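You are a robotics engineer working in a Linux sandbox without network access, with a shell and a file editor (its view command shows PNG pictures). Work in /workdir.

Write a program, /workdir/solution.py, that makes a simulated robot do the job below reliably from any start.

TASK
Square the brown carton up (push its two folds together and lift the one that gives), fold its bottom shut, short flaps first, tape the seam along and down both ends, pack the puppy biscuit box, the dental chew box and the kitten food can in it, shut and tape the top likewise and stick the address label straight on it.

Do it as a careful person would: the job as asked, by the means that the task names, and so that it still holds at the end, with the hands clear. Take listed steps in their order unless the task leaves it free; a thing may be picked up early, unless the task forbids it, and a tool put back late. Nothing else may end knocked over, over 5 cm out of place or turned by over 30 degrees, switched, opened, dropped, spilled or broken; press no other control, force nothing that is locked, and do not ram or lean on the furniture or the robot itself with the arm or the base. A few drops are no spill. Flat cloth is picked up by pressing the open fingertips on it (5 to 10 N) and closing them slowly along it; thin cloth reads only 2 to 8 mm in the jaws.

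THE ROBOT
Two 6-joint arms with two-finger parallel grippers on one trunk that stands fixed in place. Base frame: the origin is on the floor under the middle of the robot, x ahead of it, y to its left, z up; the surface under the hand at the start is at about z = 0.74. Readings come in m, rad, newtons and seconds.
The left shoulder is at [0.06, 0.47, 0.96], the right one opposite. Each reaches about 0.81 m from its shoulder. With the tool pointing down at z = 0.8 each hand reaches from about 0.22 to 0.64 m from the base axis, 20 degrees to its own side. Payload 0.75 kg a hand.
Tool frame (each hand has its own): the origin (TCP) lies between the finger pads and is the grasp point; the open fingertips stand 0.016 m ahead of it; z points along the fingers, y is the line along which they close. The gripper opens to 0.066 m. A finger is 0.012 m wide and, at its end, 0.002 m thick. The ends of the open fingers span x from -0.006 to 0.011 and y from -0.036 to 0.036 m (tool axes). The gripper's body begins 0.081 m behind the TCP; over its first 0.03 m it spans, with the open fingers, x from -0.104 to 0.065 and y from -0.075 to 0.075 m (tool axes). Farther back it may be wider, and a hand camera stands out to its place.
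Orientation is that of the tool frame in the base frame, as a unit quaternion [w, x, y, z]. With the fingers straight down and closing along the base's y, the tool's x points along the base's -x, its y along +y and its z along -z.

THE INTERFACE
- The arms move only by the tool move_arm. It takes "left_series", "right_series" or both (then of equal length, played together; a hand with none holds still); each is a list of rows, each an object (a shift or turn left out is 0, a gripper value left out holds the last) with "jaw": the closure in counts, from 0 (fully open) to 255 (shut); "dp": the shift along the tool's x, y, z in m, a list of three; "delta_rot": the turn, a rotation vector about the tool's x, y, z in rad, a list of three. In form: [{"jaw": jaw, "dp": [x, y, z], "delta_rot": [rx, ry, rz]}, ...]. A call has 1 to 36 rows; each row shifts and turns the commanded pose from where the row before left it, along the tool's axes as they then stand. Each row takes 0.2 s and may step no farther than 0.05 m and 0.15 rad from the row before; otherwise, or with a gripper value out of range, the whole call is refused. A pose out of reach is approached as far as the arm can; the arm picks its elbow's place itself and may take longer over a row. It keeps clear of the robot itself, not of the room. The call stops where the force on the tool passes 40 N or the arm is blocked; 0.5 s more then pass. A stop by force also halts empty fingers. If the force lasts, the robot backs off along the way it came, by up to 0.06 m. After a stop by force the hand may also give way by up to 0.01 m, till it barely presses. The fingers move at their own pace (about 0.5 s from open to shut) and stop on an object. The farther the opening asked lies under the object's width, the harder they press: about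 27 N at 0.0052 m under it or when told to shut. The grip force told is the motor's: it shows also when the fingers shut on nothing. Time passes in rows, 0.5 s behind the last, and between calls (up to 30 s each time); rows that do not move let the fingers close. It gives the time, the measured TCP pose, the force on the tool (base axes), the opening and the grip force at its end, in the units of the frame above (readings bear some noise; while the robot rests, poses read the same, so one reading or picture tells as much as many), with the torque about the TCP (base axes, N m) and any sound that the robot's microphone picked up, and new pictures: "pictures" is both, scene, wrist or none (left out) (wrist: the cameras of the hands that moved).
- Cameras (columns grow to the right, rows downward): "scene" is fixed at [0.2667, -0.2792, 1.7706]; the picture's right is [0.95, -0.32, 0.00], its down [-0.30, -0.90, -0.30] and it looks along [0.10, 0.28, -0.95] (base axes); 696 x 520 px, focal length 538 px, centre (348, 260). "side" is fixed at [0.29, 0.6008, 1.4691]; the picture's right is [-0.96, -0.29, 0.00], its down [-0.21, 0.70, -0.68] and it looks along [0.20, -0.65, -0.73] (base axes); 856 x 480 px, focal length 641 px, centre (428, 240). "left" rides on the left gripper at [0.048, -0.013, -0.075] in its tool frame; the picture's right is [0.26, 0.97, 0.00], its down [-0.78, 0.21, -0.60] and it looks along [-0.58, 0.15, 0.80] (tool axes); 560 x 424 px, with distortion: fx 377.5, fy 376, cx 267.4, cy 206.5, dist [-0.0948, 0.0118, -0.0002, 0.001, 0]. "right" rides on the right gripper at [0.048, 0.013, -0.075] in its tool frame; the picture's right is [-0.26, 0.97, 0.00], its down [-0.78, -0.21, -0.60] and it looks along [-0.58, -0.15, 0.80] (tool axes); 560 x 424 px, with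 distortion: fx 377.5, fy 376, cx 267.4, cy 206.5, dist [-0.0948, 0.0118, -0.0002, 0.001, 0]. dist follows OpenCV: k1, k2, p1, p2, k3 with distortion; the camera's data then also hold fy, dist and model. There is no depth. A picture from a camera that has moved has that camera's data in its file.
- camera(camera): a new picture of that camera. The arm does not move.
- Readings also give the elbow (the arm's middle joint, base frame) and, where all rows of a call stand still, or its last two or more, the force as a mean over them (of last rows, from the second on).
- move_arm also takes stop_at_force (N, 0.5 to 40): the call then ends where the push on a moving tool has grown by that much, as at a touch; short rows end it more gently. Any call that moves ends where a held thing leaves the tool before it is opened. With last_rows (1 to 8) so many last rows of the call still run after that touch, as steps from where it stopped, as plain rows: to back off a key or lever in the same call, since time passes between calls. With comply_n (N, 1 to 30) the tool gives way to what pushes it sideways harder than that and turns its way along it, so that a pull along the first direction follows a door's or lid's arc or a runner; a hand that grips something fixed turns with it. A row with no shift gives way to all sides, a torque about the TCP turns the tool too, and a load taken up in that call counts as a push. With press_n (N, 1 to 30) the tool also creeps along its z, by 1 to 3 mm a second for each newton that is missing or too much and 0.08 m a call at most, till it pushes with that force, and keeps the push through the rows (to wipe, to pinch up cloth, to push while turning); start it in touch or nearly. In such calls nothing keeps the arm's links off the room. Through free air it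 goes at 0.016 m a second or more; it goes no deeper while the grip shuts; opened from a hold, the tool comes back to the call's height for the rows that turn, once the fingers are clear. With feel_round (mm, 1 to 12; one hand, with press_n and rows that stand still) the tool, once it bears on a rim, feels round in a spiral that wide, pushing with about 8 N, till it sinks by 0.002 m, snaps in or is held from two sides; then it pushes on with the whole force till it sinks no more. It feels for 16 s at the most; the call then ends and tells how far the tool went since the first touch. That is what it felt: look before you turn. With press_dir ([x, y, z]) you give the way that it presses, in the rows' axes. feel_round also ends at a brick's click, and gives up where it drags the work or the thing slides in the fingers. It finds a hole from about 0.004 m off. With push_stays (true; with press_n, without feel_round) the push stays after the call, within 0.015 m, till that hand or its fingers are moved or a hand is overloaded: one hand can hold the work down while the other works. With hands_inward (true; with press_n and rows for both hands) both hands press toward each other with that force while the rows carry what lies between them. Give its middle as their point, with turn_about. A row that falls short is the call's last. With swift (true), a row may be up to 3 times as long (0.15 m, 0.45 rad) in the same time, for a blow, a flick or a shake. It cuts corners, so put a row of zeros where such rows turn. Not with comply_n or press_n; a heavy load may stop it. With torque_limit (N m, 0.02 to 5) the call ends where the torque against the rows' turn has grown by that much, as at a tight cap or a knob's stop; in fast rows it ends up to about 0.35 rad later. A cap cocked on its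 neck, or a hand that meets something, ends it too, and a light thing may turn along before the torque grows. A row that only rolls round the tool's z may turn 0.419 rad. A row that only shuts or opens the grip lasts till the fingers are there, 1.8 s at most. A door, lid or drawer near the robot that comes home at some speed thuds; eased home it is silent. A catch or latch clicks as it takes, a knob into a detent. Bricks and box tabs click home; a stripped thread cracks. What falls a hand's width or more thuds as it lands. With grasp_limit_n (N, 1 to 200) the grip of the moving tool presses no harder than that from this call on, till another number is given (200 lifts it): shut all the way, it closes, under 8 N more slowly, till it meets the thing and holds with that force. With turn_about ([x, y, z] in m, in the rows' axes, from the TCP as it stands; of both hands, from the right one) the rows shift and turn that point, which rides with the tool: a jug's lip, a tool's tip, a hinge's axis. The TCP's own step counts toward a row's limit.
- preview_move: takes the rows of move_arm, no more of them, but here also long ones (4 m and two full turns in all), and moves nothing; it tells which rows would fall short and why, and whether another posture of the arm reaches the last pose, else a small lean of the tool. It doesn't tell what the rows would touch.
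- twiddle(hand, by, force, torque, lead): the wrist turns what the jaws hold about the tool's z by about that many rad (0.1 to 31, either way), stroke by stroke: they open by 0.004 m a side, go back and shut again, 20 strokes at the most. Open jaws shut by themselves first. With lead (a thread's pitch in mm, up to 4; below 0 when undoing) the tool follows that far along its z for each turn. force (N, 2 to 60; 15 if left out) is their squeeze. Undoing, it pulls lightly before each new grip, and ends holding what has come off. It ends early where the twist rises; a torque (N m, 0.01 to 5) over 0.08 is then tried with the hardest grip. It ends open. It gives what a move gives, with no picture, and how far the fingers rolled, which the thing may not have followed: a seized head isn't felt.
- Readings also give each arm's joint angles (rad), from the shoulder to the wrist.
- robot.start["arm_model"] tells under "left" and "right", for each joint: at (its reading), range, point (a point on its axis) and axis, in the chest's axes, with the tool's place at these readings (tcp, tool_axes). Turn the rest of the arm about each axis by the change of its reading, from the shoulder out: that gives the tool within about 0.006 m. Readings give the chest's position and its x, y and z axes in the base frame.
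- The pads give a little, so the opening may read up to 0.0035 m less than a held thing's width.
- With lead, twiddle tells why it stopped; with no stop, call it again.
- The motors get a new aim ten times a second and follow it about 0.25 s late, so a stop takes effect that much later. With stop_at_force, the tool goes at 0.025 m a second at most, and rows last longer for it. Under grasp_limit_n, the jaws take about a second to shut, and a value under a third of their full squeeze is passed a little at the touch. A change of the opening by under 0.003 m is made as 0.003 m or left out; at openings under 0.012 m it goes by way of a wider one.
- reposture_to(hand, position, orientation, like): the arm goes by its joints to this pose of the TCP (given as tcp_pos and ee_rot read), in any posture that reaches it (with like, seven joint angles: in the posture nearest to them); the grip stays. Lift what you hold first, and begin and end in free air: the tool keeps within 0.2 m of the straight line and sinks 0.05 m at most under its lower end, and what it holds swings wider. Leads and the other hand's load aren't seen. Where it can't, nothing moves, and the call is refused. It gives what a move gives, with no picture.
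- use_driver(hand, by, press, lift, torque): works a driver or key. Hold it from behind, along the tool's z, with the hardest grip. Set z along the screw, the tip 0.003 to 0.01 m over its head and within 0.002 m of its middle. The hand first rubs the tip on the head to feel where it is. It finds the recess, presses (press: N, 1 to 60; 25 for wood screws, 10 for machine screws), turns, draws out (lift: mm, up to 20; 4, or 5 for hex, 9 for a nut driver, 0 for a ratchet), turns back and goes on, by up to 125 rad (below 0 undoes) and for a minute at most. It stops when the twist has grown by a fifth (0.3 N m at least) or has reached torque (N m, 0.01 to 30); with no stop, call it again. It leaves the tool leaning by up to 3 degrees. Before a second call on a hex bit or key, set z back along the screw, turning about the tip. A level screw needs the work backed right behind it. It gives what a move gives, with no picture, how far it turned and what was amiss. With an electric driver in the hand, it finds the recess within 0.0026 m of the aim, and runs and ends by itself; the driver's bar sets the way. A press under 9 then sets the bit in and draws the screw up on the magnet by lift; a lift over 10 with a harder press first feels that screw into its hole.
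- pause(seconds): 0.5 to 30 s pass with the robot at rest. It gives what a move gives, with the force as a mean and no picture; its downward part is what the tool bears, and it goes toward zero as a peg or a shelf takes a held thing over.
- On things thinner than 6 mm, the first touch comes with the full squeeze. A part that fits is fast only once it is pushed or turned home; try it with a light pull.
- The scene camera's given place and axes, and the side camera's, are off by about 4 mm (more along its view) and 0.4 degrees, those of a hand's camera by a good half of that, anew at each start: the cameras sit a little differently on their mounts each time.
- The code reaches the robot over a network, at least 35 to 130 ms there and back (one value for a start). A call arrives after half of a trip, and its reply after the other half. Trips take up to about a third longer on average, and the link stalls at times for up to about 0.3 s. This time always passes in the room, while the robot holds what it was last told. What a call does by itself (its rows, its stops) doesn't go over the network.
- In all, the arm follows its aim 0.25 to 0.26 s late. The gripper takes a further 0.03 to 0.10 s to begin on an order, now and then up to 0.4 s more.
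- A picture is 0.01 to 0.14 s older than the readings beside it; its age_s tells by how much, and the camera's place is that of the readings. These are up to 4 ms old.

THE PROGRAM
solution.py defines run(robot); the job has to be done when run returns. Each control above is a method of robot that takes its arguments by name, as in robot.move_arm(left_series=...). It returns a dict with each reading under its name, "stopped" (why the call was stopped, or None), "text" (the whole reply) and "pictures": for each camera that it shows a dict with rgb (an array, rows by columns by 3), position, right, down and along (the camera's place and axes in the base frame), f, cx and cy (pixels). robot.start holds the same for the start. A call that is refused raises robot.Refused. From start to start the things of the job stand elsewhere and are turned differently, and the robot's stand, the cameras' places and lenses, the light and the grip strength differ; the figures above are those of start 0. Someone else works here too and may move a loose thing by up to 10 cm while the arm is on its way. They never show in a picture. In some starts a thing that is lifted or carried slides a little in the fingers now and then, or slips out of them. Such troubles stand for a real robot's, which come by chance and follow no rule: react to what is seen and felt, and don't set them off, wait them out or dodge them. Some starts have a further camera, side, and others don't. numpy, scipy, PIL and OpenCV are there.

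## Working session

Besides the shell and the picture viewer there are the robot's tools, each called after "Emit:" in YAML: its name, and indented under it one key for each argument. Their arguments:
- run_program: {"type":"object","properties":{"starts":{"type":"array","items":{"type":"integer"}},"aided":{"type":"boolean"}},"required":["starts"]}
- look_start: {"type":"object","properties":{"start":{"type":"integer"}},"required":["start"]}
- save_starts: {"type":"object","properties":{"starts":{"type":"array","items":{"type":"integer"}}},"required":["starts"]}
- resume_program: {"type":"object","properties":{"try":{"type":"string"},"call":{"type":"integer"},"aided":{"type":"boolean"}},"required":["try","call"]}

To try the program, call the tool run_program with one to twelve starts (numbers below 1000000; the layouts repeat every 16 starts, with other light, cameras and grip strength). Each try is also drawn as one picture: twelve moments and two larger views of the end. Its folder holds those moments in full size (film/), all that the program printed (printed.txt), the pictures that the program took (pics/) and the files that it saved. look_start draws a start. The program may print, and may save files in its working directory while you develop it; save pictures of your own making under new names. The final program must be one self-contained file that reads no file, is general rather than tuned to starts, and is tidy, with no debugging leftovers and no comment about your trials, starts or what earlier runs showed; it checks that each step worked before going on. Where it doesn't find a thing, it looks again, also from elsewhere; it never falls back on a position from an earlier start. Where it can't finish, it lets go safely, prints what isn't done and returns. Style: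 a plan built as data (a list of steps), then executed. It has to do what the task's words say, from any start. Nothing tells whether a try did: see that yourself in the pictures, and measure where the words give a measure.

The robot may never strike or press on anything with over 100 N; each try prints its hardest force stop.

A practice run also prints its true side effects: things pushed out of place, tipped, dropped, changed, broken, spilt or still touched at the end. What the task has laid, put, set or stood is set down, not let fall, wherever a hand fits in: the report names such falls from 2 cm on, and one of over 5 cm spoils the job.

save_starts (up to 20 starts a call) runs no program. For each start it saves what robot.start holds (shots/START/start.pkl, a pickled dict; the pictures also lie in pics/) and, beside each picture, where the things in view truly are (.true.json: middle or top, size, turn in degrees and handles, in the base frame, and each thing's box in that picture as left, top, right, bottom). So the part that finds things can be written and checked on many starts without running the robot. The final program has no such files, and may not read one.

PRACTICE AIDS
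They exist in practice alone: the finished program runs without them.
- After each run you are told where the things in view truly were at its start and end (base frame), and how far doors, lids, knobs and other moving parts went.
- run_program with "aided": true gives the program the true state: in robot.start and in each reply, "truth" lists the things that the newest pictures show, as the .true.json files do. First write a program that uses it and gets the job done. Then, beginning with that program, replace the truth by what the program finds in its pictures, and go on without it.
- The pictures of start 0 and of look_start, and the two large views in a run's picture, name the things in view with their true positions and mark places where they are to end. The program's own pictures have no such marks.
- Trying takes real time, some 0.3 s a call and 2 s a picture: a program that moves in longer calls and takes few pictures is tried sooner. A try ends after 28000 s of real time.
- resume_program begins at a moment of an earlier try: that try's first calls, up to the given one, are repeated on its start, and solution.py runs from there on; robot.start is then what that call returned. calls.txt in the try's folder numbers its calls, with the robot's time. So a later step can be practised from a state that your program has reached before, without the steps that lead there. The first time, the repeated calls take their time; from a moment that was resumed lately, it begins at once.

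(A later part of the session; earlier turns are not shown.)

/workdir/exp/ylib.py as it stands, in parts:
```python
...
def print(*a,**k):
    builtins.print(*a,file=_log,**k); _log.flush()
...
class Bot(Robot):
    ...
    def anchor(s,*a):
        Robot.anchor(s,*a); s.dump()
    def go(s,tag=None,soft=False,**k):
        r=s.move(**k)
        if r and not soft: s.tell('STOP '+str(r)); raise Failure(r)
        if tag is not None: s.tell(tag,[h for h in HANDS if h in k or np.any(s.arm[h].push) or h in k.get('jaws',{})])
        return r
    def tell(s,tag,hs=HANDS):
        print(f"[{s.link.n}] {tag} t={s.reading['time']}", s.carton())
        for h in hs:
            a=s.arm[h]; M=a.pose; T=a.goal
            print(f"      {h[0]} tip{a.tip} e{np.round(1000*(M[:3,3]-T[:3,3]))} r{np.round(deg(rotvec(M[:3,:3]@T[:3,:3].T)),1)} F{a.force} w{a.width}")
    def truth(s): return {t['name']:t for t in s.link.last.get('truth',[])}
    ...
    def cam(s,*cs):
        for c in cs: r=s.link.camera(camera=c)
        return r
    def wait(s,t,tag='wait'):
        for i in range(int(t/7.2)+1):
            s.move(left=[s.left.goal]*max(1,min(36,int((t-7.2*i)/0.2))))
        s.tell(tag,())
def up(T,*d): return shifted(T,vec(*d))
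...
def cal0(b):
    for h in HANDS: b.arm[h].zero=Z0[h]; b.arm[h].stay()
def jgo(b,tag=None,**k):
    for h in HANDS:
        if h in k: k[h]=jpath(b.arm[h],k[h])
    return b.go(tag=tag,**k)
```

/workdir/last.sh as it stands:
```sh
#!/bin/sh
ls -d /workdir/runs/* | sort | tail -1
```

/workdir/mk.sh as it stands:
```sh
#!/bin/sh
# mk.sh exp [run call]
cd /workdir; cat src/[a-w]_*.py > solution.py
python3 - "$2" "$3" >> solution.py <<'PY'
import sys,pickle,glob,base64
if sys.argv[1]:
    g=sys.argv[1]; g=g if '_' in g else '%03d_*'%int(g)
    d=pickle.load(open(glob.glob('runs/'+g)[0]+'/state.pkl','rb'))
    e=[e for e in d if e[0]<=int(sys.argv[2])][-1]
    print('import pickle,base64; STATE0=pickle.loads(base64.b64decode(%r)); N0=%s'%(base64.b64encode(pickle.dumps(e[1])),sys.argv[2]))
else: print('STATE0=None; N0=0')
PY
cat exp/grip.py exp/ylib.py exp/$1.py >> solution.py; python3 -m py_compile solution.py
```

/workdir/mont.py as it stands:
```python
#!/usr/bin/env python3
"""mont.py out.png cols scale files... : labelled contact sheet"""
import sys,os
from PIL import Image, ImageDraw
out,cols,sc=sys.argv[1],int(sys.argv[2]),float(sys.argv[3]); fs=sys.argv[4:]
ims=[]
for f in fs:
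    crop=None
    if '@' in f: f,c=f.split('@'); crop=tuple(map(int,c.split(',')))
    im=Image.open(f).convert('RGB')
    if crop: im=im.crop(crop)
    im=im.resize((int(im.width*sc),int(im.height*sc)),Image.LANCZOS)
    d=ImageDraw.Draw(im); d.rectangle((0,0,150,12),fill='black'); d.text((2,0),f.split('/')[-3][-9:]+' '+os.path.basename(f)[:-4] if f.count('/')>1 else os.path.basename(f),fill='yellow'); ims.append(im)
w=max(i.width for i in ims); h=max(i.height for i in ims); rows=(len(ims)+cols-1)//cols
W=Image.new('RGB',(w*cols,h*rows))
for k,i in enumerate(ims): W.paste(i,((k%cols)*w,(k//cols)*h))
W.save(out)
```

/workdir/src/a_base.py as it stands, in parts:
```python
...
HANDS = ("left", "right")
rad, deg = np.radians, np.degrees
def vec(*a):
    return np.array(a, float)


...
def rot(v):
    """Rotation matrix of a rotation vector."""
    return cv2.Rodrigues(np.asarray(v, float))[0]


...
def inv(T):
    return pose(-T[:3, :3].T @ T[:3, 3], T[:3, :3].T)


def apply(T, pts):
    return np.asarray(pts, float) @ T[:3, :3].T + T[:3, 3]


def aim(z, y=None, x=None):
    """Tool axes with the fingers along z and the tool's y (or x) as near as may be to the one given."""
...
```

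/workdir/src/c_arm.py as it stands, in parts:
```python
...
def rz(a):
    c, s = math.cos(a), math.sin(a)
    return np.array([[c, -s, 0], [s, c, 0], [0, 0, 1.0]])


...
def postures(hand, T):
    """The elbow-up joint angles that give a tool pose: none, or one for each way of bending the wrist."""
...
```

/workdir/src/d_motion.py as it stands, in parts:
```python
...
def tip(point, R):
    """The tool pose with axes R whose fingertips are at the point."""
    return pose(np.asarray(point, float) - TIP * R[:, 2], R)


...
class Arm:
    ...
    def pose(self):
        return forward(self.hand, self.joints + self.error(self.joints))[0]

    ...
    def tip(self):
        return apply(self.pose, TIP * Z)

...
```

View /workdir/v/m.png

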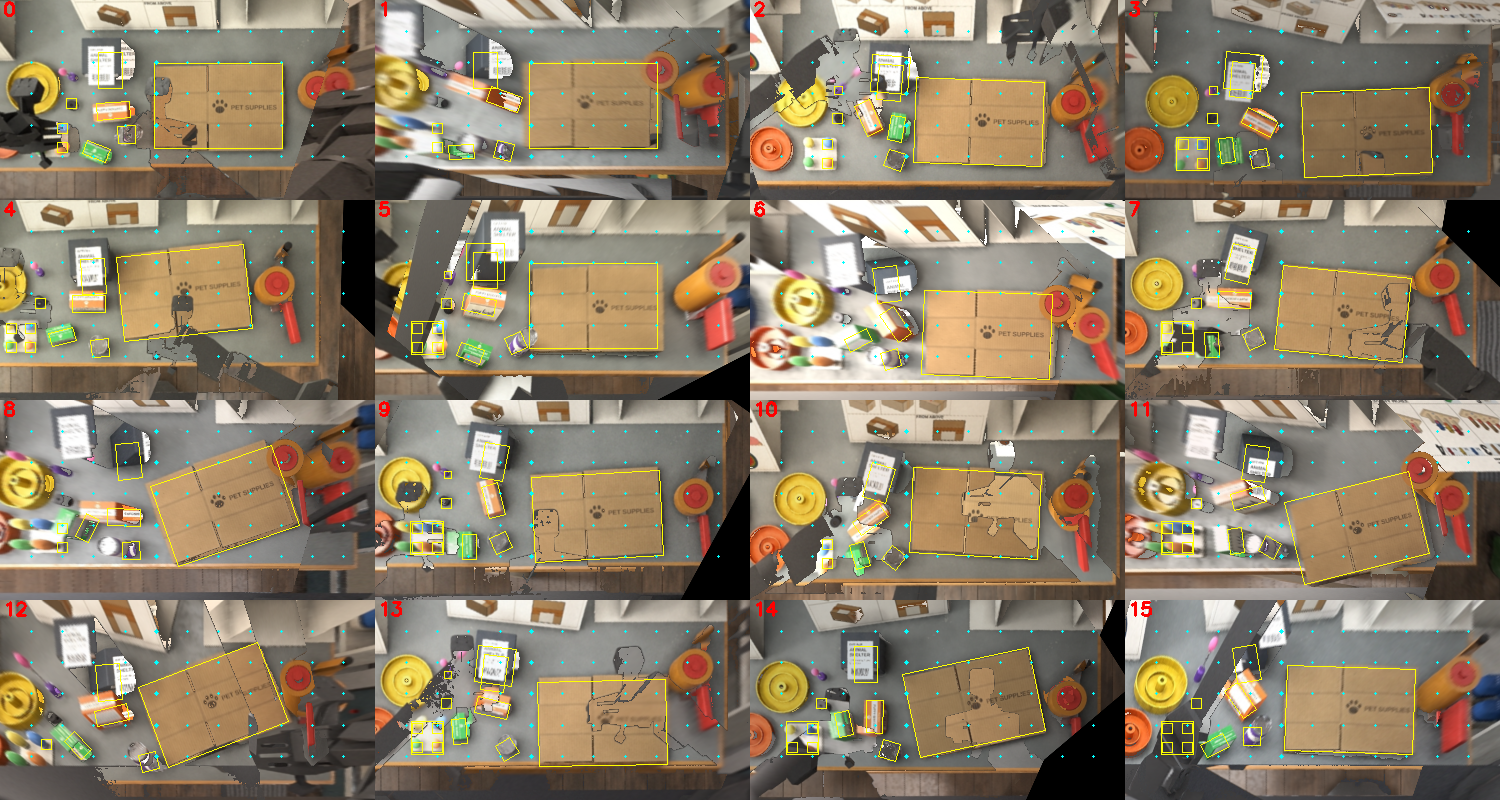

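```bash
cd /workdir; cat > exp/e28.py <<'E'
def main(b):
    x=0.45; yA=-0.076
    def hinge(t): return vec(x,yA-0.24-0.17*math.cos(rad(t)),0.744+0.17*math.sin(rad(t)))
    def cage(t):
        h=rad(min(t,100)/2); d=vec(0,math.cos(h),-math.sin(h))
        return tip(hinge(t)-0.001*d,aim(d,y=Y+Z))
    b.go('80',right=[cage(t) for t in (65,70,78)],push={'left':[0,-1,0],'right':[0,1,-4]},speed=0.008)
    b.go('leftaway',left=up(b.left.goal,0,0.1,0.1),right=cage(90),push={'left':[0,0,0],'right':[0,0,-5]})
    b.go(left=up(b.left.goal,0,0.15,0.1))
    b.cam('side')
    for top in (110,130,150):
        b.go(f'over {top}',right=[cage(t) for t in range(90,top+1,5)],push={'right':[0,0,-3]},speed=0.008)
        b.wait(2)
        for lo in range(top-20,89,-20): b.go(f'back {lo}',right=[cage(t) for t in range(lo+20,lo-1,-5)],push={'right':[0,0,0]},speed=0.008)
    b.cam('side')
E
./mk.sh e28 32 8
```

```text
(no output)
```

Emit:
resume_program:
  try: "032_start0"
  call: 8
  aided: true

```text
start 0: the program ran to its end; ended at 61 s after 17 calls; force stops 0; side effects: none; picture: runs/034_start0/film.png
truly, at the start (base frame, m): brown carton middle [0.46, -0.113, 0.742], turned -90.0 degrees; puppy biscuit box middle [0.445, 0.137, 0.759], turned -86.0 degrees; brown carton inside top [0.415, -0.113, 0.828], turned -90.0 degrees; dental chew box middle [0.316, 0.192, 0.756], turned 68.0 degrees; kitten food can middle [0.369, 0.095, 0.759], turned -88.0 degrees; address label middle [0.575, 0.147, 0.815], turned -90.0 degrees; brown carton left bottom flap middle [0.37, -0.077, 0.749], turned to 0.0 degrees (shut 90.0, open 0.0); brown carton front bottom flap middle [0.366, -0.113, 0.742], turned to 0.0 degrees (shut 90.0, open 0.0); brown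 carton left wall middle [0.46, -0.077, 0.749], turned to 2.0 degrees (shut 90.0, open 0.0); orange ball middle [0.327, 0.301, 0.762], turned -90.0 degrees; brown carton back bottom flap middle [0.366, -0.282, 0.752], turned to 0.0 degrees (shut 90.0, open 0.0); blue ball middle [0.389, 0.301, 0.762], turned -90.0 degrees; brown carton back wall middle [0.46, -0.282, 0.752], turned to 178.0 degrees (shut 90.0, open 0.0); brown carton left top flap middle [0.55, -0.077, 0.749], turned to 0.0 degrees (shut 90.0, open 0.0); brown carton front top flap middle [0.554, -0.113, 0.742], turned to 0.0 degrees (shut 90.0, open 0.0); thumb nut middle [0.47, 0.27, 0.747], turned -90.0 degrees
truly, at the end (base frame, m): brown carton middle [0.461, -0.141, 0.742], turned -91.0 degrees; puppy biscuit box middle [0.445, 0.137, 0.759], turned -86.0 degrees; brown carton inside top [0.416, -0.141, 0.828], turned -91.0 degrees; dental chew box middle [0.316, 0.192, 0.756], turned 68.0 degrees; kitten food can middle [0.369, 0.095, 0.759], turned -88.0 degrees; address label middle [0.575, 0.147, 0.815], turned -90.0 degrees; brown carton back wall middle [0.458, -0.304, 0.795], turned to 163.2 degrees (shut 90.0, open 0.0); brown carton back bottom flap middle [0.364, -0.302, 0.795], turned to 0.0 degrees (shut 90.0, open 0.0); brown carton back top flap middle [0.552, -0.306, 0.795], turned to 0.0 degrees (shut 90.0, open 0.0); thumb nut middle [0.47, 0.27, 0.747], turned -90.0 degrees; pompom teaser middle [0.56, 0.267, 0.778], turned -90.0 degrees; blue ball middle [0.389, 0.301, 0.762], turned -90.0 degrees; label feeder middle [0.601, 0.147, 0.777], turned -90.0 degrees; red tape gun middle [0.476, -0.517, 0.769], turned 4.0 degrees; orange ball middle [0.327, 0.301, 0.762], turned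 -90.0 degrees; yellow ball middle [0.389, 0.363, 0.762], turned -90.0 degrees
truly, parts that move: brown carton left bottom flap turns from 90 (shut) to 0 (open) degrees: 0 at the start, 0 to 0 on the way, 0 at the end; brown carton front bottom flap turns from 90 (shut) to 0 (open) degrees: 0 at the start, 0 to 0 on the way, 0 at the end; brown carton left wall turns from 90 (shut) to 0 (open) degrees: 2 at the start, 2 to 77 on the way, 16.8 at the end; brown carton back bottom flap turns from 90 (shut) to 0 (open) degrees: 0 at the start, 0 to 0 on the way, 0 at the end; brown carton back wall turns from 90 (shut) to 0 (open) degrees: 178 at the start, 103 to 178 on the way, 163.2 at the end; brown carton left top flap turns from 90 (shut) to 0 (open) degrees: 0 at the start, 0 to 0 on the way, 0 at the end; brown carton front top flap turns from 90 (shut) to 0 (open) degrees: 0 at the start, 0 to 0 on the way, 0 at the end; brown carton back top flap turns from 90 (shut) to 0 (open) degrees: 0 at the start, 0 to 0 on the way, 0 at the end
```

```bash
cd /workdir; d=$(./last.sh); cat $d/log.txt
```

```text
[9] 80 t=21.3 C[0.464, -0.198, 0.744] yaw-92.0 tilt1 bw=103.0 lw=77.0 
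      l tip[ 0.458 -0.066  0.741] e[ 8.  5. -1.] r[-0.  -0.2  0.5] F[2.5 1.  2.9] w0.0
      r tip[ 0.45  -0.356  0.91 ] e[ 0. -3. -0.] r[-0.2  0.2 -0.4] F[ 3.  -3.2  0.1] w0.0
[10] leftaway t=23.3 C[0.461, -0.141, 0.742] yaw-91.0 tilt0 bw=163.2 lw=16.8 
      l tip[0.452 0.029 0.845] e[2. 0. 2.] r[-0.2 -0.  -0. ] F[ 5.1 -3.1 -1.6] w0.0
      r tip[ 0.448 -0.318  0.909] e[-2. -1. -5.] r[-0.4  0.6  0. ] F[ 0.1 -0.1 -1.9] w0.0
[13] over 110 t=28.1 C[0.461, -0.141, 0.742] yaw-91.0 tilt0 bw=163.2 lw=16.8 
      r tip[ 0.448 -0.26   0.9  ] e[-2. -2. -5.] r[-0.4  0.7  0.3] F[-3.5 -0.7 -0.2] w0.0
[14] wait t=30.8 C[0.461, -0.141, 0.742] yaw-91.0 tilt0 bw=163.2 lw=16.8 
[15] back 90 t=33.2 C[0.461, -0.141, 0.742] yaw-91.0 tilt0 bw=163.2 
      r tip[ 0.45  -0.317  0.914] e[ 0. -1. -1.] r[ 0.1  0.2 -0.1] F[-0.3  0.1  1.9] w0.0
[16] over 130 t=37.2 C[0.461, -0.141, 0.742] yaw-91.0 tilt0 bw=163.2 lw=16.8 
      r tip[ 0.447 -0.209  0.87 ] e[-3. -1. -5.] r[-0.6  0.9  0.2] F[-2.  -1.4  0.6] w0.0
[17] wait t=39.9 C[0.461, -0.141, 0.742] yaw-91.0 tilt0 bw=163.2 lw=16.8 
[18] back 110 t=42.3 C[0.461, -0.141, 0.742] yaw-91.0 tilt0 bw=163.2 lw=16.8 
      r tip[ 0.45  -0.259  0.906] e[ 1. -1.  1.] r[0.2 0.  0.2] F[ 3.7  0.8 -1.2] w0.0
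[19] back 90 t=44.9 C[0.461, -0.141, 0.742] yaw-91.0 tilt0 bw=163.2 
      r tip[ 0.45  -0.316  0.914] e[ 0.  0. -1.] r[-0.1  0.2  0.1] F[ 0.4 -0.6  1.8] w0.0
[20] over 150 t=50.5 C[0.461, -0.141, 0.742] yaw-91.0 tilt0 bw=163.2 lw=16.8 
      r tip[ 0.448 -0.171  0.825] e[-1. -1. -5.] r[-0.7  0.5  0.2] F[-2.2 -2.1  1.1] w0.0
[21] wait t=53.1 C[0.461, -0.141, 0.742] yaw-91.0 tilt0 bw=163.2 lw=16.8 
[22] back 130 t=55.6 C[0.461, -0.141, 0.742] yaw-91.0 tilt0 bw=163.2 lw=16.8 
      r tip[ 0.451 -0.207  0.876] e[ 1. -0.  1.] r[ 0.3 -0.1 -0.1] F[ 3.   1.2 -1.7] w0.0
[23] back 110 t=58.0 C[0.461, -0.141, 0.742] yaw-91.0 tilt0 bw=163.2 lw=16.8 
      r tip[ 0.45  -0.259  0.905] e[ 0. -0.  1.] r[-0.1 -0.2  0.2] F[ 3.   0.9 -2.9] w0.0
[24] back 90 t=60.4 C[0.461, -0.141, 0.742] yaw-91.0 tilt0 bw=163.2 
      r tip[ 0.45  -0.317  0.914] e[-0.  0. -1.] r[-0.2  0.   0.2] F[-0.3  0.3  1. ] w0.0
```

```bash
cd /workdir; cat > exp/e29.py <<'E'
def main(b):
    cal0(b)
    for h in HANDS: b.anchor(h)
    RL=lambda t: aim([0,-t,-1],y=Y); RR=lambda t: aim([0,t,-1],y=Y); x=0.44
    jgo(b,None,left=tip([x,0.02,0.80],RL(0.45)),right=tip([x,-0.415,0.80],RR(0.5)),jaws={'left':0,'right':0})
    b.go(left=tip([x,0.018,0.743],RL(0.45)),right=tip([x,-0.415,0.749],RR(0.5)),speed=0.01)
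    b.go(left=tip([x,0.0095,0.7415],RL(0.45)),right=tip([x,-0.4055,0.749],RR(0.5)),push={'left':[0,0,-3]},speed=0.003)
    b.go('F',push={'left':[0,-12,-3],'right':[0,12,0]})
    yA=lambda t: np.interp(t,[30,70],[0.003,-0.075])
    def hinge(t): return vec(x,yA(t)-0.24-0.17*math.cos(rad(t)),0.744+0.17*math.sin(rad(t)))
    def C(t):
        h=rad(np.clip(t,0,100)/2); d=vec(0,math.cos(h),-math.sin(h))
        return tip(hinge(t)-0.001*d,RR(np.interp(t,[30,60,90,130],[0.5,1,1,0.6])))
    b.go('lift',right=[C(t) for t in (6,12,20,30)],speed=0.005)
    L=lambda t: tip([x,yA(t)+0.004,0.7425],RL(np.interp(t,[40,70],[0.45,0.95])))
    ts=(40,50,60,70)
    b.go('70',left=[L(t) for t in ts],right=[C(t) for t in ts],push={'left':[0,-2,-1],'right':[0,2,-0.5]},speed=0.008)
    b.go('96',right=[C(t) for t in (80,90,96)],push={'left':[0,-1,0],'right':[0,1,-6]},speed=0.008)
    b.go('leftaway',left=up(b.left.goal,0,0.06,0.05),push={'left':[0,0,0]})
    b.go(left=up(b.left.goal,0,0.2,0.15))
    b.cam('side')
    for top in (110,130,150):
        b.go(f'over {top}',right=[C(t) for t in range(95,top+1,5)],push={'right':[0,0,-4]},speed=0.008)
        b.wait(2)
        for lo in range(top-15,94,-20): b.go(f'back {lo}',right=[C(t) for t in range(lo+15,lo-1,-5)],push={'right':[0,0,-1]},speed=0.008)
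    b.cam('side')
E
./mk.sh e29
```

```text
(no output)
```

Emit:
run_program:
  starts: [0]
  aided: true

```text
start 0: the program ran to its end; ended at 58 s after 25 calls; force stops 0; side effects: wj carton back is still touched; picture: runs/035_start0/film.png
truly, at the start (base frame, m): brown carton middle [0.46, -0.113, 0.742], turned -90.0 degrees; puppy biscuit box middle [0.445, 0.137, 0.759], turned -86.0 degrees; brown carton inside top [0.415, -0.113, 0.828], turned -90.0 degrees; dental chew box middle [0.316, 0.192, 0.756], turned 68.0 degrees; kitten food can middle [0.369, 0.095, 0.759], turned -88.0 degrees; address label middle [0.575, 0.147, 0.815], turned -90.0 degrees; brown carton left bottom flap middle [0.37, -0.077, 0.749], turned to 0.0 degrees (shut 90.0, open 0.0); brown carton front bottom flap middle [0.366, -0.113, 0.742], turned to 0.0 degrees (shut 90.0, open 0.0); brown carton left wall middle [0.46, -0.077, 0.749], turned to 2.0 degrees (shut 90.0, open 0.0); orange ball middle [0.327, 0.301, 0.762], turned -90.0 degrees; brown carton back bottom flap middle [0.366, -0.282, 0.752], turned to 0.0 degrees (shut 90.0, open 0.0); blue ball middle [0.389, 0.301, 0.762], turned -90.0 degrees; brown carton back wall middle [0.46, -0.282, 0.752], turned to 178.0 degrees (shut 90.0, open 0.0); brown carton left top flap middle [0.55, -0.077, 0.749], turned to 0.0 degrees (shut 90.0, open 0.0); brown carton front top flap middle [0.554, -0.113, 0.742], turned to 0.0 degrees (shut 90.0, open 0.0); thumb nut middle [0.47, 0.27, 0.747], turned -90.0 degrees
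truly, at the end (base frame, m): brown carton middle [0.471, -0.197, 0.742], turned -90.0 degrees; puppy biscuit box middle [0.434, 0.099, 0.759], turned -87.0 degrees; dental chew box middle [0.316, 0.192, 0.756], turned 68.0 degrees; kitten food can middle [0.369, 0.095, 0.759], turned -88.0 degrees; address label middle [0.575, 0.147, 0.815], turned -90.0 degrees; brown carton right wall middle [0.47, -0.312, 0.829], turned to 94.5 degrees (shut 90.0, open 0.0); brown carton right bottom flap middle [0.38, -0.312, 0.828], turned to -0.0 degrees (shut 90.0, open 0.0); brown carton back wall middle [0.471, -0.183, 0.915], turned to 85.5 degrees (shut 90.0, open 0.0); brown carton back bottom flap middle [0.377, -0.183, 0.915], turned to 0.1 degrees (shut 90.0, open 0.0); brown carton right top flap middle [0.56, -0.312, 0.828], turned to 0.0 degrees (shut 90.0, open 0.0); brown carton back top flap middle [0.565, -0.184, 0.915], turned to 0.1 degrees (shut 90.0, open 0.0); thumb nut middle [0.47, 0.27, 0.747], turned -90.0 degrees; blue ball middle [0.389, 0.301, 0.762], turned -90.0 degrees; pompom teaser middle [0.56, 0.267, 0.778], turned -90.0 degrees; brown carton front bottom flap middle [0.377, -0.197, 0.743], turned to 1.2 degrees (shut 90.0, open 0.0); orange ball middle [0.327, 0.301, 0.762], turned -90.0 degrees
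truly, parts that move: brown carton left bottom flap turns from 90 (shut) to 0 (open) degrees: 0 at the start, 0 to 0 on the way, 0 at the end; brown carton front bottom flap turns from 90 (shut) to 0 (open) degrees: 0 at the start, 0 to 1.3 on the way, 1.2 at the end; brown carton left wall turns from 90 (shut) to 0 (open) degrees: 2 at the start, 2 to 135 on the way, 114.9 at the end; brown carton back bottom flap turns from 90 (shut) to 0 (open) degrees: 0 at the start, 0 to 0.1 on the way, 0.1 at the end; brown carton back wall turns from 90 (shut) to 0 (open) degrees: 178 at the start, 45 to 178 on the way, 85.5 at the end; brown carton left top flap turns from 90 (shut) to 0 (open) degrees: 0 at the start, 0 to 0 on the way, -0 at the end; brown carton front top flap turns from 90 (shut) to 0 (open) degrees: 0 at the start, 0 to 0.5 on the way, 0.3 at the end; brown carton back top flap turns from 90 (shut) to 0 (open) degrees: 0 at the start, 0 to 0.1 on the way, 0.1 at the end
```

```bash
cd /workdir; d=$(./last.sh); cat $d/log.txt
```

```text
[6] F t=11.8 C[0.46, -0.111, 0.742] yaw-90.0 tilt0 bw=178.0 lw=2.0 
      l tip[0.441 0.012 0.74 ] e[ 1.  2. -1.] r[ 0.4  0.1 -0. ] F[-2.2 14.1  3.2] w0.0
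      r tip[ 0.438 -0.399  0.748] e[-2.  7. -1.] r[0.2 0.5 0.6] F[  1.2 -10.3   0.2] w0.0
[7] lift t=16.0 C[0.461, -0.11, 0.766] yaw-90.0 tilt12 bw=178.0 lw=2.0 
      l tip[0.44 0.01 0.74] e[ 0.  0. -1.] r[ 0.4 -0.1 -0.2] F[-2.1 15.8  4. ] w0.0
      r tip[ 0.443 -0.392  0.832] e[ 3. -6.  2.] r[-0.  -0.5 -0.6] F[ -1.2 -14.5   0.3] w0.0
[8] 70 t=19.1 C[0.474, -0.188, 0.756] yaw-96.0 tilt5 bw=110.6 lw=69.4 
      l tip[ 0.467 -0.063  0.766] e[26.  8. 23.] r[-1.3 -1.9  1.9] F[-2.5 12.9 20.5] w0.0
      r tip[ 0.44  -0.375  0.904] e[-0. -1.  0.] r[-0.3 -0.1  0.1] F[-1.  -2.5 -2.1] w0.0
[9] 96 t=21.9 C[0.475, -0.189, 0.755] yaw-95.0 tilt6 bw=82.5 lw=97.5 
      l tip[ 0.467 -0.064  0.766] e[27.  7. 23.] r[-1.4 -1.8  1.8] F[ 0.6  6.3 17.7] w0.0
      r tip[ 0.441 -0.301  0.916] e[ 1. -3.  2.] r[-0.1 -0.3 -0.4] F[ 0.4 -1.4  5.2] w0.0
[10] leftaway t=23.3 C[0.467, -0.183, 0.742] yaw-92.0 tilt0 bw=89.5 lw=90.5 
      l tip[ 0.441 -0.011  0.794] e[1. 0. 2.] r[-0.2 -0.1  0.2] F[ 3.5 -3.7 -1.7] w0.0
      r tip[ 0.441 -0.299  0.916] e[ 1. -1.  2.] r[-0.3 -0.3 -0.2] F[ 1.3 -1.5  2.3] w0.0
[13] over 110 t=28.1 C[0.467, -0.183, 0.742] yaw-92.0 tilt0 bw=73.5 
      r tip[ 0.44  -0.252  0.909] e[-0.  6.  4.] r[ 1.  -0.3  0.2] F[-2.4  0.8  8.9] w0.0
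[14] wait t=30.8 C[0.467, -0.183, 0.742] yaw-92.0 tilt0 bw=73.5 
[15] back 95 t=32.9 C[0.467, -0.179, 0.742] yaw-93.0 tilt0 bw=92.3 
      r tip[ 0.44  -0.303  0.916] e[ 0. -2.  2.] r[-0.5 -0.3 -0.2] F[1.5 0.  0.5] w0.0
[16] over 130 t=36.5 C[0.464, -0.202, 0.742] yaw-91.0 tilt0 bw=47.0 lw=133.0 
      r tip[ 0.436 -0.204  0.872] e[-4.  3. -3.] r[-0.   0.5  0.2] F[-3.5 -0.2  3.1] w0.0
[17] wait t=39.2 C[0.464, -0.203, 0.742] yaw-91.0 tilt0 bw=47.0 lw=133.0 
[18] back 115 t=41.3 C[0.464, -0.202, 0.742] yaw-91.0 tilt0 bw=63.6 lw=116.4 
      r tip[ 0.44  -0.245  0.899] e[ 0. -1.  0.] r[-0.3 -0.2 -0.1] F[ 3.9 -0.1 -0.9] w0.0
[19] back 95 t=43.7 C[0.464, -0.202, 0.742] yaw-91.0 tilt0 bw=83.7 
      r tip[ 0.441 -0.301  0.915] e[ 1. -0.  1.] r[-0.4 -0.4  0. ] F[3.1 0.6 0. ] w0.0
[20] over 150 t=48.9 C[0.478, -0.174, 0.742] yaw-91.0 tilt0 bw=45.0 lw=135.0 
      r tip[ 0.459 -0.171  0.866] e[18. -3. 36.] r[ 2.6 -3.2 -1.9] F[ -9.6 -13.4  35.7] w0.0
[21] wait t=51.6 C[0.478, -0.174, 0.742] yaw-91.0 tilt0 bw=45.0 lw=135.0 
[22] back 135 t=53.6 C[0.471, -0.195, 0.742] yaw-90.0 tilt0 bw=45.0 lw=135.0 
      r tip[ 0.44  -0.193  0.868] e[0. 2. 3.] r[ 0.3 -0.4  0.1] F[3.2 2.4 0. ] w0.0
[23] back 115 t=55.8 C[0.471, -0.197, 0.742] yaw-90.0 tilt0 bw=65.1 lw=114.9 
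      r tip[ 0.44  -0.243  0.901] e[0. 1. 2.] r[-0.1 -0.1  0.2] F[2.8 1.  1.4] w0.0
[24] back 95 t=58.1 C[0.471, -0.197, 0.742] yaw-90.0 tilt0 bw=85.5 
      r tip[ 0.441 -0.302  0.916] e[ 1. -1.  2.] r[-0.4 -0.3  0.1] F[2.1 0.1 0. ] w0.0
```

```bash
cd /workdir; cat > exp/e30.py <<'E'
def main(b):
    RR=lambda t: aim([0,t,-1],y=Y); x=0.44
    def C(t): return tip(vec(x,-0.316-0.17*math.cos(rad(t)),0.745+0.17*math.sin(rad(t))),RR(1))
    for t in (85,75,65,55): b.go(f'back {t}',right=[C(t+5),C(t)],push={'right':[0,0,0]},speed=0.005)
    b.go('away',right=up(b.right.goal,0,-0.05,0.05))
    b.wait(5); b.wait(20)
    b.cam('side')
E
./mk.sh e30 35 25
```

```text
(no output)
```

Emit:
resume_program:
  try: "035_start0"
  call: 25
  aided: true

```text
start 0: the program ran to its end; ended at 95 s after 10 calls; force stops 0; side effects: none; picture: runs/036_start0/film.png
truly, at the start (base frame, m): brown carton middle [0.46, -0.113, 0.742], turned -90.0 degrees; puppy biscuit box middle [0.445, 0.137, 0.759], turned -86.0 degrees; brown carton inside top [0.415, -0.113, 0.828], turned -90.0 degrees; dental chew box middle [0.316, 0.192, 0.756], turned 68.0 degrees; kitten food can middle [0.369, 0.095, 0.759], turned -88.0 degrees; address label middle [0.575, 0.147, 0.815], turned -90.0 degrees; brown carton left bottom flap middle [0.37, -0.077, 0.749], turned to 0.0 degrees (shut 90.0, open 0.0); brown carton front bottom flap middle [0.366, -0.113, 0.742], turned to 0.0 degrees (shut 90.0, open 0.0); brown carton left wall middle [0.46, -0.077, 0.749], turned to 2.0 degrees (shut 90.0, open 0.0); orange ball middle [0.327, 0.301, 0.762], turned -90.0 degrees; brown carton back bottom flap middle [0.366, -0.282, 0.752], turned to 0.0 degrees (shut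 90.0, open 0.0); blue ball middle [0.389, 0.301, 0.762], turned -90.0 degrees; brown carton back wall middle [0.46, -0.282, 0.752], turned to 178.0 degrees (shut 90.0, open 0.0); brown carton left top flap middle [0.55, -0.077, 0.749], turned to 0.0 degrees (shut 90.0, open 0.0); brown carton front top flap middle [0.554, -0.113, 0.742], turned to 0.0 degrees (shut 90.0, open 0.0); thumb nut middle [0.47, 0.27, 0.747], turned -90.0 degrees
truly, at the end (base frame, m): brown carton middle [0.471, -0.197, 0.742], turned -90.0 degrees; puppy biscuit box middle [0.434, 0.099, 0.759], turned -87.0 degrees; dental chew box middle [0.316, 0.192, 0.756], turned 68.0 degrees; kitten food can middle [0.369, 0.095, 0.759], turned -88.0 degrees; address label middle [0.575, 0.147, 0.815], turned -90.0 degrees; red tape gun middle [0.474, -0.515, 0.769], turned 5.0 degrees; brown carton right wall middle [0.47, -0.315, 0.829], turned to 92.6 degrees (shut 90.0, open 0.0); brown carton right bottom flap middle [0.38, -0.315, 0.828], turned to -0.0 degrees (shut 90.0, open 0.0); thumb nut middle [0.47, 0.27, 0.747], turned -90.0 degrees; blue ball middle [0.389, 0.301, 0.762], turned -90.0 degrees; pompom teaser middle [0.56, 0.267, 0.778], turned -90.0 degrees; brown carton right top flap middle [0.56, -0.315, 0.828], turned to 0.0 degrees (shut 90.0, open 0.0); orange ball middle [0.327, 0.301, 0.762], turned -90.0 degrees; label feeder middle [0.601, 0.147, 0.777], turned -90.0 degrees; yellow ball middle [0.389, 0.363, 0.762], turned -90.0 degrees; ball stand middle [0.358, 0.332, 0.744], turned -90.0 degrees
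truly, parts that move: brown carton left bottom flap turns from 90 (shut) to 0 (open) degrees: 0 at the start, 0 to 0 on the way, 0 at the end; brown carton front bottom flap turns from 90 (shut) to 0 (open) degrees: 0 at the start, 0 to 1.3 on the way, 1.2 at the end; brown carton left wall turns from 90 (shut) to 0 (open) degrees: 2 at the start, 2 to 135 on the way, 114.9 at the end; brown carton back bottom flap turns from 90 (shut) to 0 (open) degrees: 0 at the start, 0 to 0.1 on the way, 0.1 at the end; brown carton back wall turns from 90 (shut) to 0 (open) degrees: 178 at the start, 45 to 178 on the way, 87.4 at the end; brown carton left top flap turns from 90 (shut) to 0 (open) degrees: 0 at the start, 0 to 0 on the way, -0 at the end; brown carton front top flap turns from 90 (shut) to 0 (open) degrees: 0 at the start, 0 to 0.5 on the way, 0.3 at the end; brown carton back top flap turns from 90 (shut) to 0 (open) degrees: 0 at the start, 0 to 0.1 on the way, 0.1 at the end
```

```bash
cd /workdir; d=$(./last.sh); cat $d/log.txt
```

```text
[26] back 85 t=60.2 C[0.471, -0.197, 0.742] yaw-90.0 tilt0 bw=87.4 
      r tip[ 0.439 -0.331  0.912] e[-1.  0. -2.] r[-0.2  0.6 -0.1] F[-1.8  0.1  0.8] w0.0
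[27] back 75 t=62.1 C[0.471, -0.197, 0.742] yaw-90.0 tilt0 bw=87.4 
      r tip[ 0.439 -0.36   0.909] e[-0. -0.  0.] r[-0.2  0.3  0. ] F[-2.7  0.2  0.8] w0.0
[28] back 65 t=63.9 C[0.471, -0.197, 0.742] yaw-90.0 tilt0 bw=87.4 
      r tip[ 0.44  -0.388  0.899] e[ 0.  0. -0.] r[-0.3  0.4  0.1] F[-2.5  1.1  0.4] w0.0
[29] back 55 t=65.8 C[0.471, -0.197, 0.742] yaw-90.0 tilt0 bw=87.4 
      r tip[ 0.441 -0.414  0.885] e[ 1. -1.  1.] r[-0.3 -0.1  0.2] F[-3.   0.7  1. ] w0.0
[30] away t=67.0 C[0.471, -0.197, 0.742] yaw-90.0 tilt0 
      r tip[ 0.439 -0.465  0.937] e[-1. -1.  2.] r[-0.1 -0.1 -0.2] F[-0.3 -0.2 -1.3] w0.0
[31] wait t=72.7 C[0.471, -0.197, 0.742] yaw-90.0 tilt0 
[34] wait t=94.4 C[0.471, -0.197, 0.742] yaw-90.0 tilt0 
```

```bash
cd /workdir; cat >> exp/ylib.py <<'E'
def gunt(b):
    t=b.truth().get('red tape gun'); return None if t is None else {k:t[k] for k in t if k in('centre','yaw','tilt','handles','foot_top_z')}
E
cat > exp/e31.py <<'E'
def main(b):
    cal0(b)
    for h in HANDS: b.anchor(h)
    G=pose([0.382,-0.541,0.769],rz(rad(5))); u,v,w=G[:3,:3].T
    p=rad(45); z=math.cos(p)*u-math.sin(p)*w
    R=aim(z,x=-w)   # block up
    T=pose(apply(G,[0.03,0,-0.008]),R); print(postures('right',T))
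    jgo(b,None,right=up(T,0,0,0.09),left=pose([0.35,0.25,1.0],aim(-Z,y=Y)),jaws={'right':0.05})
    b.go('down',right=T,speed=0.012)
    b.go(jaws={'right':0},right=[T]*6); b.tell('shut',('right',)); print(b.reading['right_finger_force'])
    b.cam('right'); 
    H=inv(T)@G; b.mem['H']=H
    # stand it up about the nose
    nose=apply(G,[0.245,-0.03,-0.029])
    P=[]
    for a in range(10,91,10):
        Q=pose(nose+vec(-0.0015*a,0,0.0003*a),rot(v*rad(a)))@pose(-nose); P.append(Q@T)
    b.right.load=(0.3,apply(H,[0.12,0.02,0]))
    b.go('30',right=P[:3],speed=0.015); b.cam('side','right'); print(gunt(b))
    b.right.load=(0.45,apply(H,[0.12,0.02,0]))
    b.go('60',right=P[3:6],speed=0.015); b.cam('side','right'); print(gunt(b))
E
./mk.sh e31
```

```text
(no output)
```

Emit:
run_program:
  starts: [0]
  aided: true

```text
start 0: the program ran to its end; ended at 17 s after 9 calls; force stops 0; side effects: wj gun is still touched; picture: runs/037_start0/film.png
truly, at the start (base frame, m): brown carton middle [0.46, -0.113, 0.742], turned -90.0 degrees; puppy biscuit box middle [0.445, 0.137, 0.759], turned -86.0 degrees; brown carton inside top [0.415, -0.113, 0.828], turned -90.0 degrees; dental chew box middle [0.316, 0.192, 0.756], turned 68.0 degrees; kitten food can middle [0.369, 0.095, 0.759], turned -88.0 degrees; address label middle [0.575, 0.147, 0.815], turned -90.0 degrees; brown carton left bottom flap middle [0.37, -0.077, 0.749], turned to 0.0 degrees (shut 90.0, open 0.0); brown carton front bottom flap middle [0.366, -0.113, 0.742], turned to 0.0 degrees (shut 90.0, open 0.0); brown carton left wall middle [0.46, -0.077, 0.749], turned to 2.0 degrees (shut 90.0, open 0.0); orange ball middle [0.327, 0.301, 0.762], turned -90.0 degrees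; brown carton back bottom flap middle [0.366, -0.282, 0.752], turned to 0.0 degrees (shut 90.0, open 0.0); blue ball middle [0.389, 0.301, 0.762], turned -90.0 degrees; brown carton back wall middle [0.46, -0.282, 0.752], turned to 178.0 degrees (shut 90.0, open 0.0); brown carton left top flap middle [0.55, -0.077, 0.749], turned to 0.0 degrees (shut 90.0, open 0.0); brown carton front top flap middle [0.554, -0.113, 0.742], turned to 0.0 degrees (shut 90.0, open 0.0); thumb nut middle [0.47, 0.27, 0.747], turned -90.0 degrees
truly, at the end (base frame, m): brown carton middle [0.46, -0.113, 0.742], turned -90.0 degrees; puppy biscuit box middle [0.445, 0.137, 0.759], turned -86.0 degrees; brown carton inside top [0.415, -0.113, 0.828], turned -90.0 degrees; dental chew box middle [0.316, 0.192, 0.756], turned 68.0 degrees; kitten food can middle [0.369, 0.095, 0.759], turned -88.0 degrees; address label middle [0.575, 0.147, 0.815], turned -90.0 degrees; red tape gun middle [0.466, -0.514, 0.845], turned 6.0 degrees; orange ball middle [0.327, 0.301, 0.762], turned -90.0 degrees; blue ball middle [0.389, 0.301, 0.762], turned -90.0 degrees; brown carton right wall middle [0.46, -0.318, 0.745], turned to 2.0 degrees (shut 90.0, open 0.0); green ball middle [0.327, 0.363, 0.762], turned -90.0 degrees; yellow ball middle [0.389, 0.363, 0.762], turned -90.0 degrees; ball stand middle [0.358, 0.332, 0.744], turned -90.0 degrees; thumb nut middle [0.47, 0.27, 0.747], turned -90.0 degrees; brown carton back bottom flap middle [0.366, -0.282, 0.752], turned to 0.0 degrees (shut 90.0, open 0.0); brown carton back wall middle [0.46, -0.282, 0.752], turned to 178.0 degrees (shut 90.0, open 0.0)
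truly, parts that move: brown carton left bottom flap turns from 90 (shut) to 0 (open) degrees: 0 at the start, 0 to 0 on the way, 0 at the end; brown carton front bottom flap turns from 90 (shut) to 0 (open) degrees: 0 at the start, 0 to 0 on the way, 0 at the end; brown carton left wall turns from 90 (shut) to 0 (open) degrees: 2 at the start, 2 to 2 on the way, 2 at the end; brown carton back bottom flap turns from 90 (shut) to 0 (open) degrees: 0 at the start, 0 to 0 on the way, 0 at the end; brown carton back wall turns from 90 (shut) to 0 (open) degrees: 178 at the start, 178 to 178 on the way, 178 at the end; brown carton left top flap turns from 90 (shut) to 0 (open) degrees: 0 at the start, 0 to 0 on the way, 0 at the end; brown carton front top flap turns from 90 (shut) to 0 (open) degrees: 0 at the start, 0 to 0 on the way, 0 at the end; brown carton back top flap turns from 90 (shut) to 0 (open) degrees: 0 at the start, 0 to 0 on the way, 0 at the end
```

```bash
cd /workdir; d=$(./last.sh); cat $d/log.txt; ./mont.py v/m.png 3 0.6 $(ls $d/pics/*.png | tail -n +5)
```

```text
[array([-0.365,  0.471,  2.549,  2.626,  0.678, -3.057]), array([-0.365,  0.471,  2.549, -0.516, -0.678,  0.085])]
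[4] down t=11.9 C[0.46, -0.113, 0.742] yaw-90.0 tilt0 bw=178.0 
      r tip[ 0.42  -0.539  0.748] e[-3. -1. -1.] r[-0.   0.2 -0.5] F[-1.  -0.4  1.8] w0.0499
[5] shut t=14.0 C[0.46, -0.113, 0.742] yaw-90.0 tilt0 bw=178.0 
      r tip[ 0.421 -0.538  0.748] e[-2. -0. -2.] r[-0.   0.2 -0.2] F[-2.5  0.4  2.5] w0.0216
27.4
[7] 30 t=16.6 C[0.46, -0.113, 0.742] yaw-90.0 tilt0 bw=178.0 
      r tip[ 0.411 -0.535  0.861] e[ 1. -1.  2.] r[-0.2 -0.5  0.1] F[-0.4 -0.2 -5.2] w0.0216
{'centre': [0.466, -0.514, 0.845], 'yaw': 6.0, 'tilt': 34, 'foot_top_z': [0.733, 0.957], 'handles': [[0.391, -0.538, 0.898]]}
FAIL the right arm cannot reach [ 0.409 -0.534  0.885]
```

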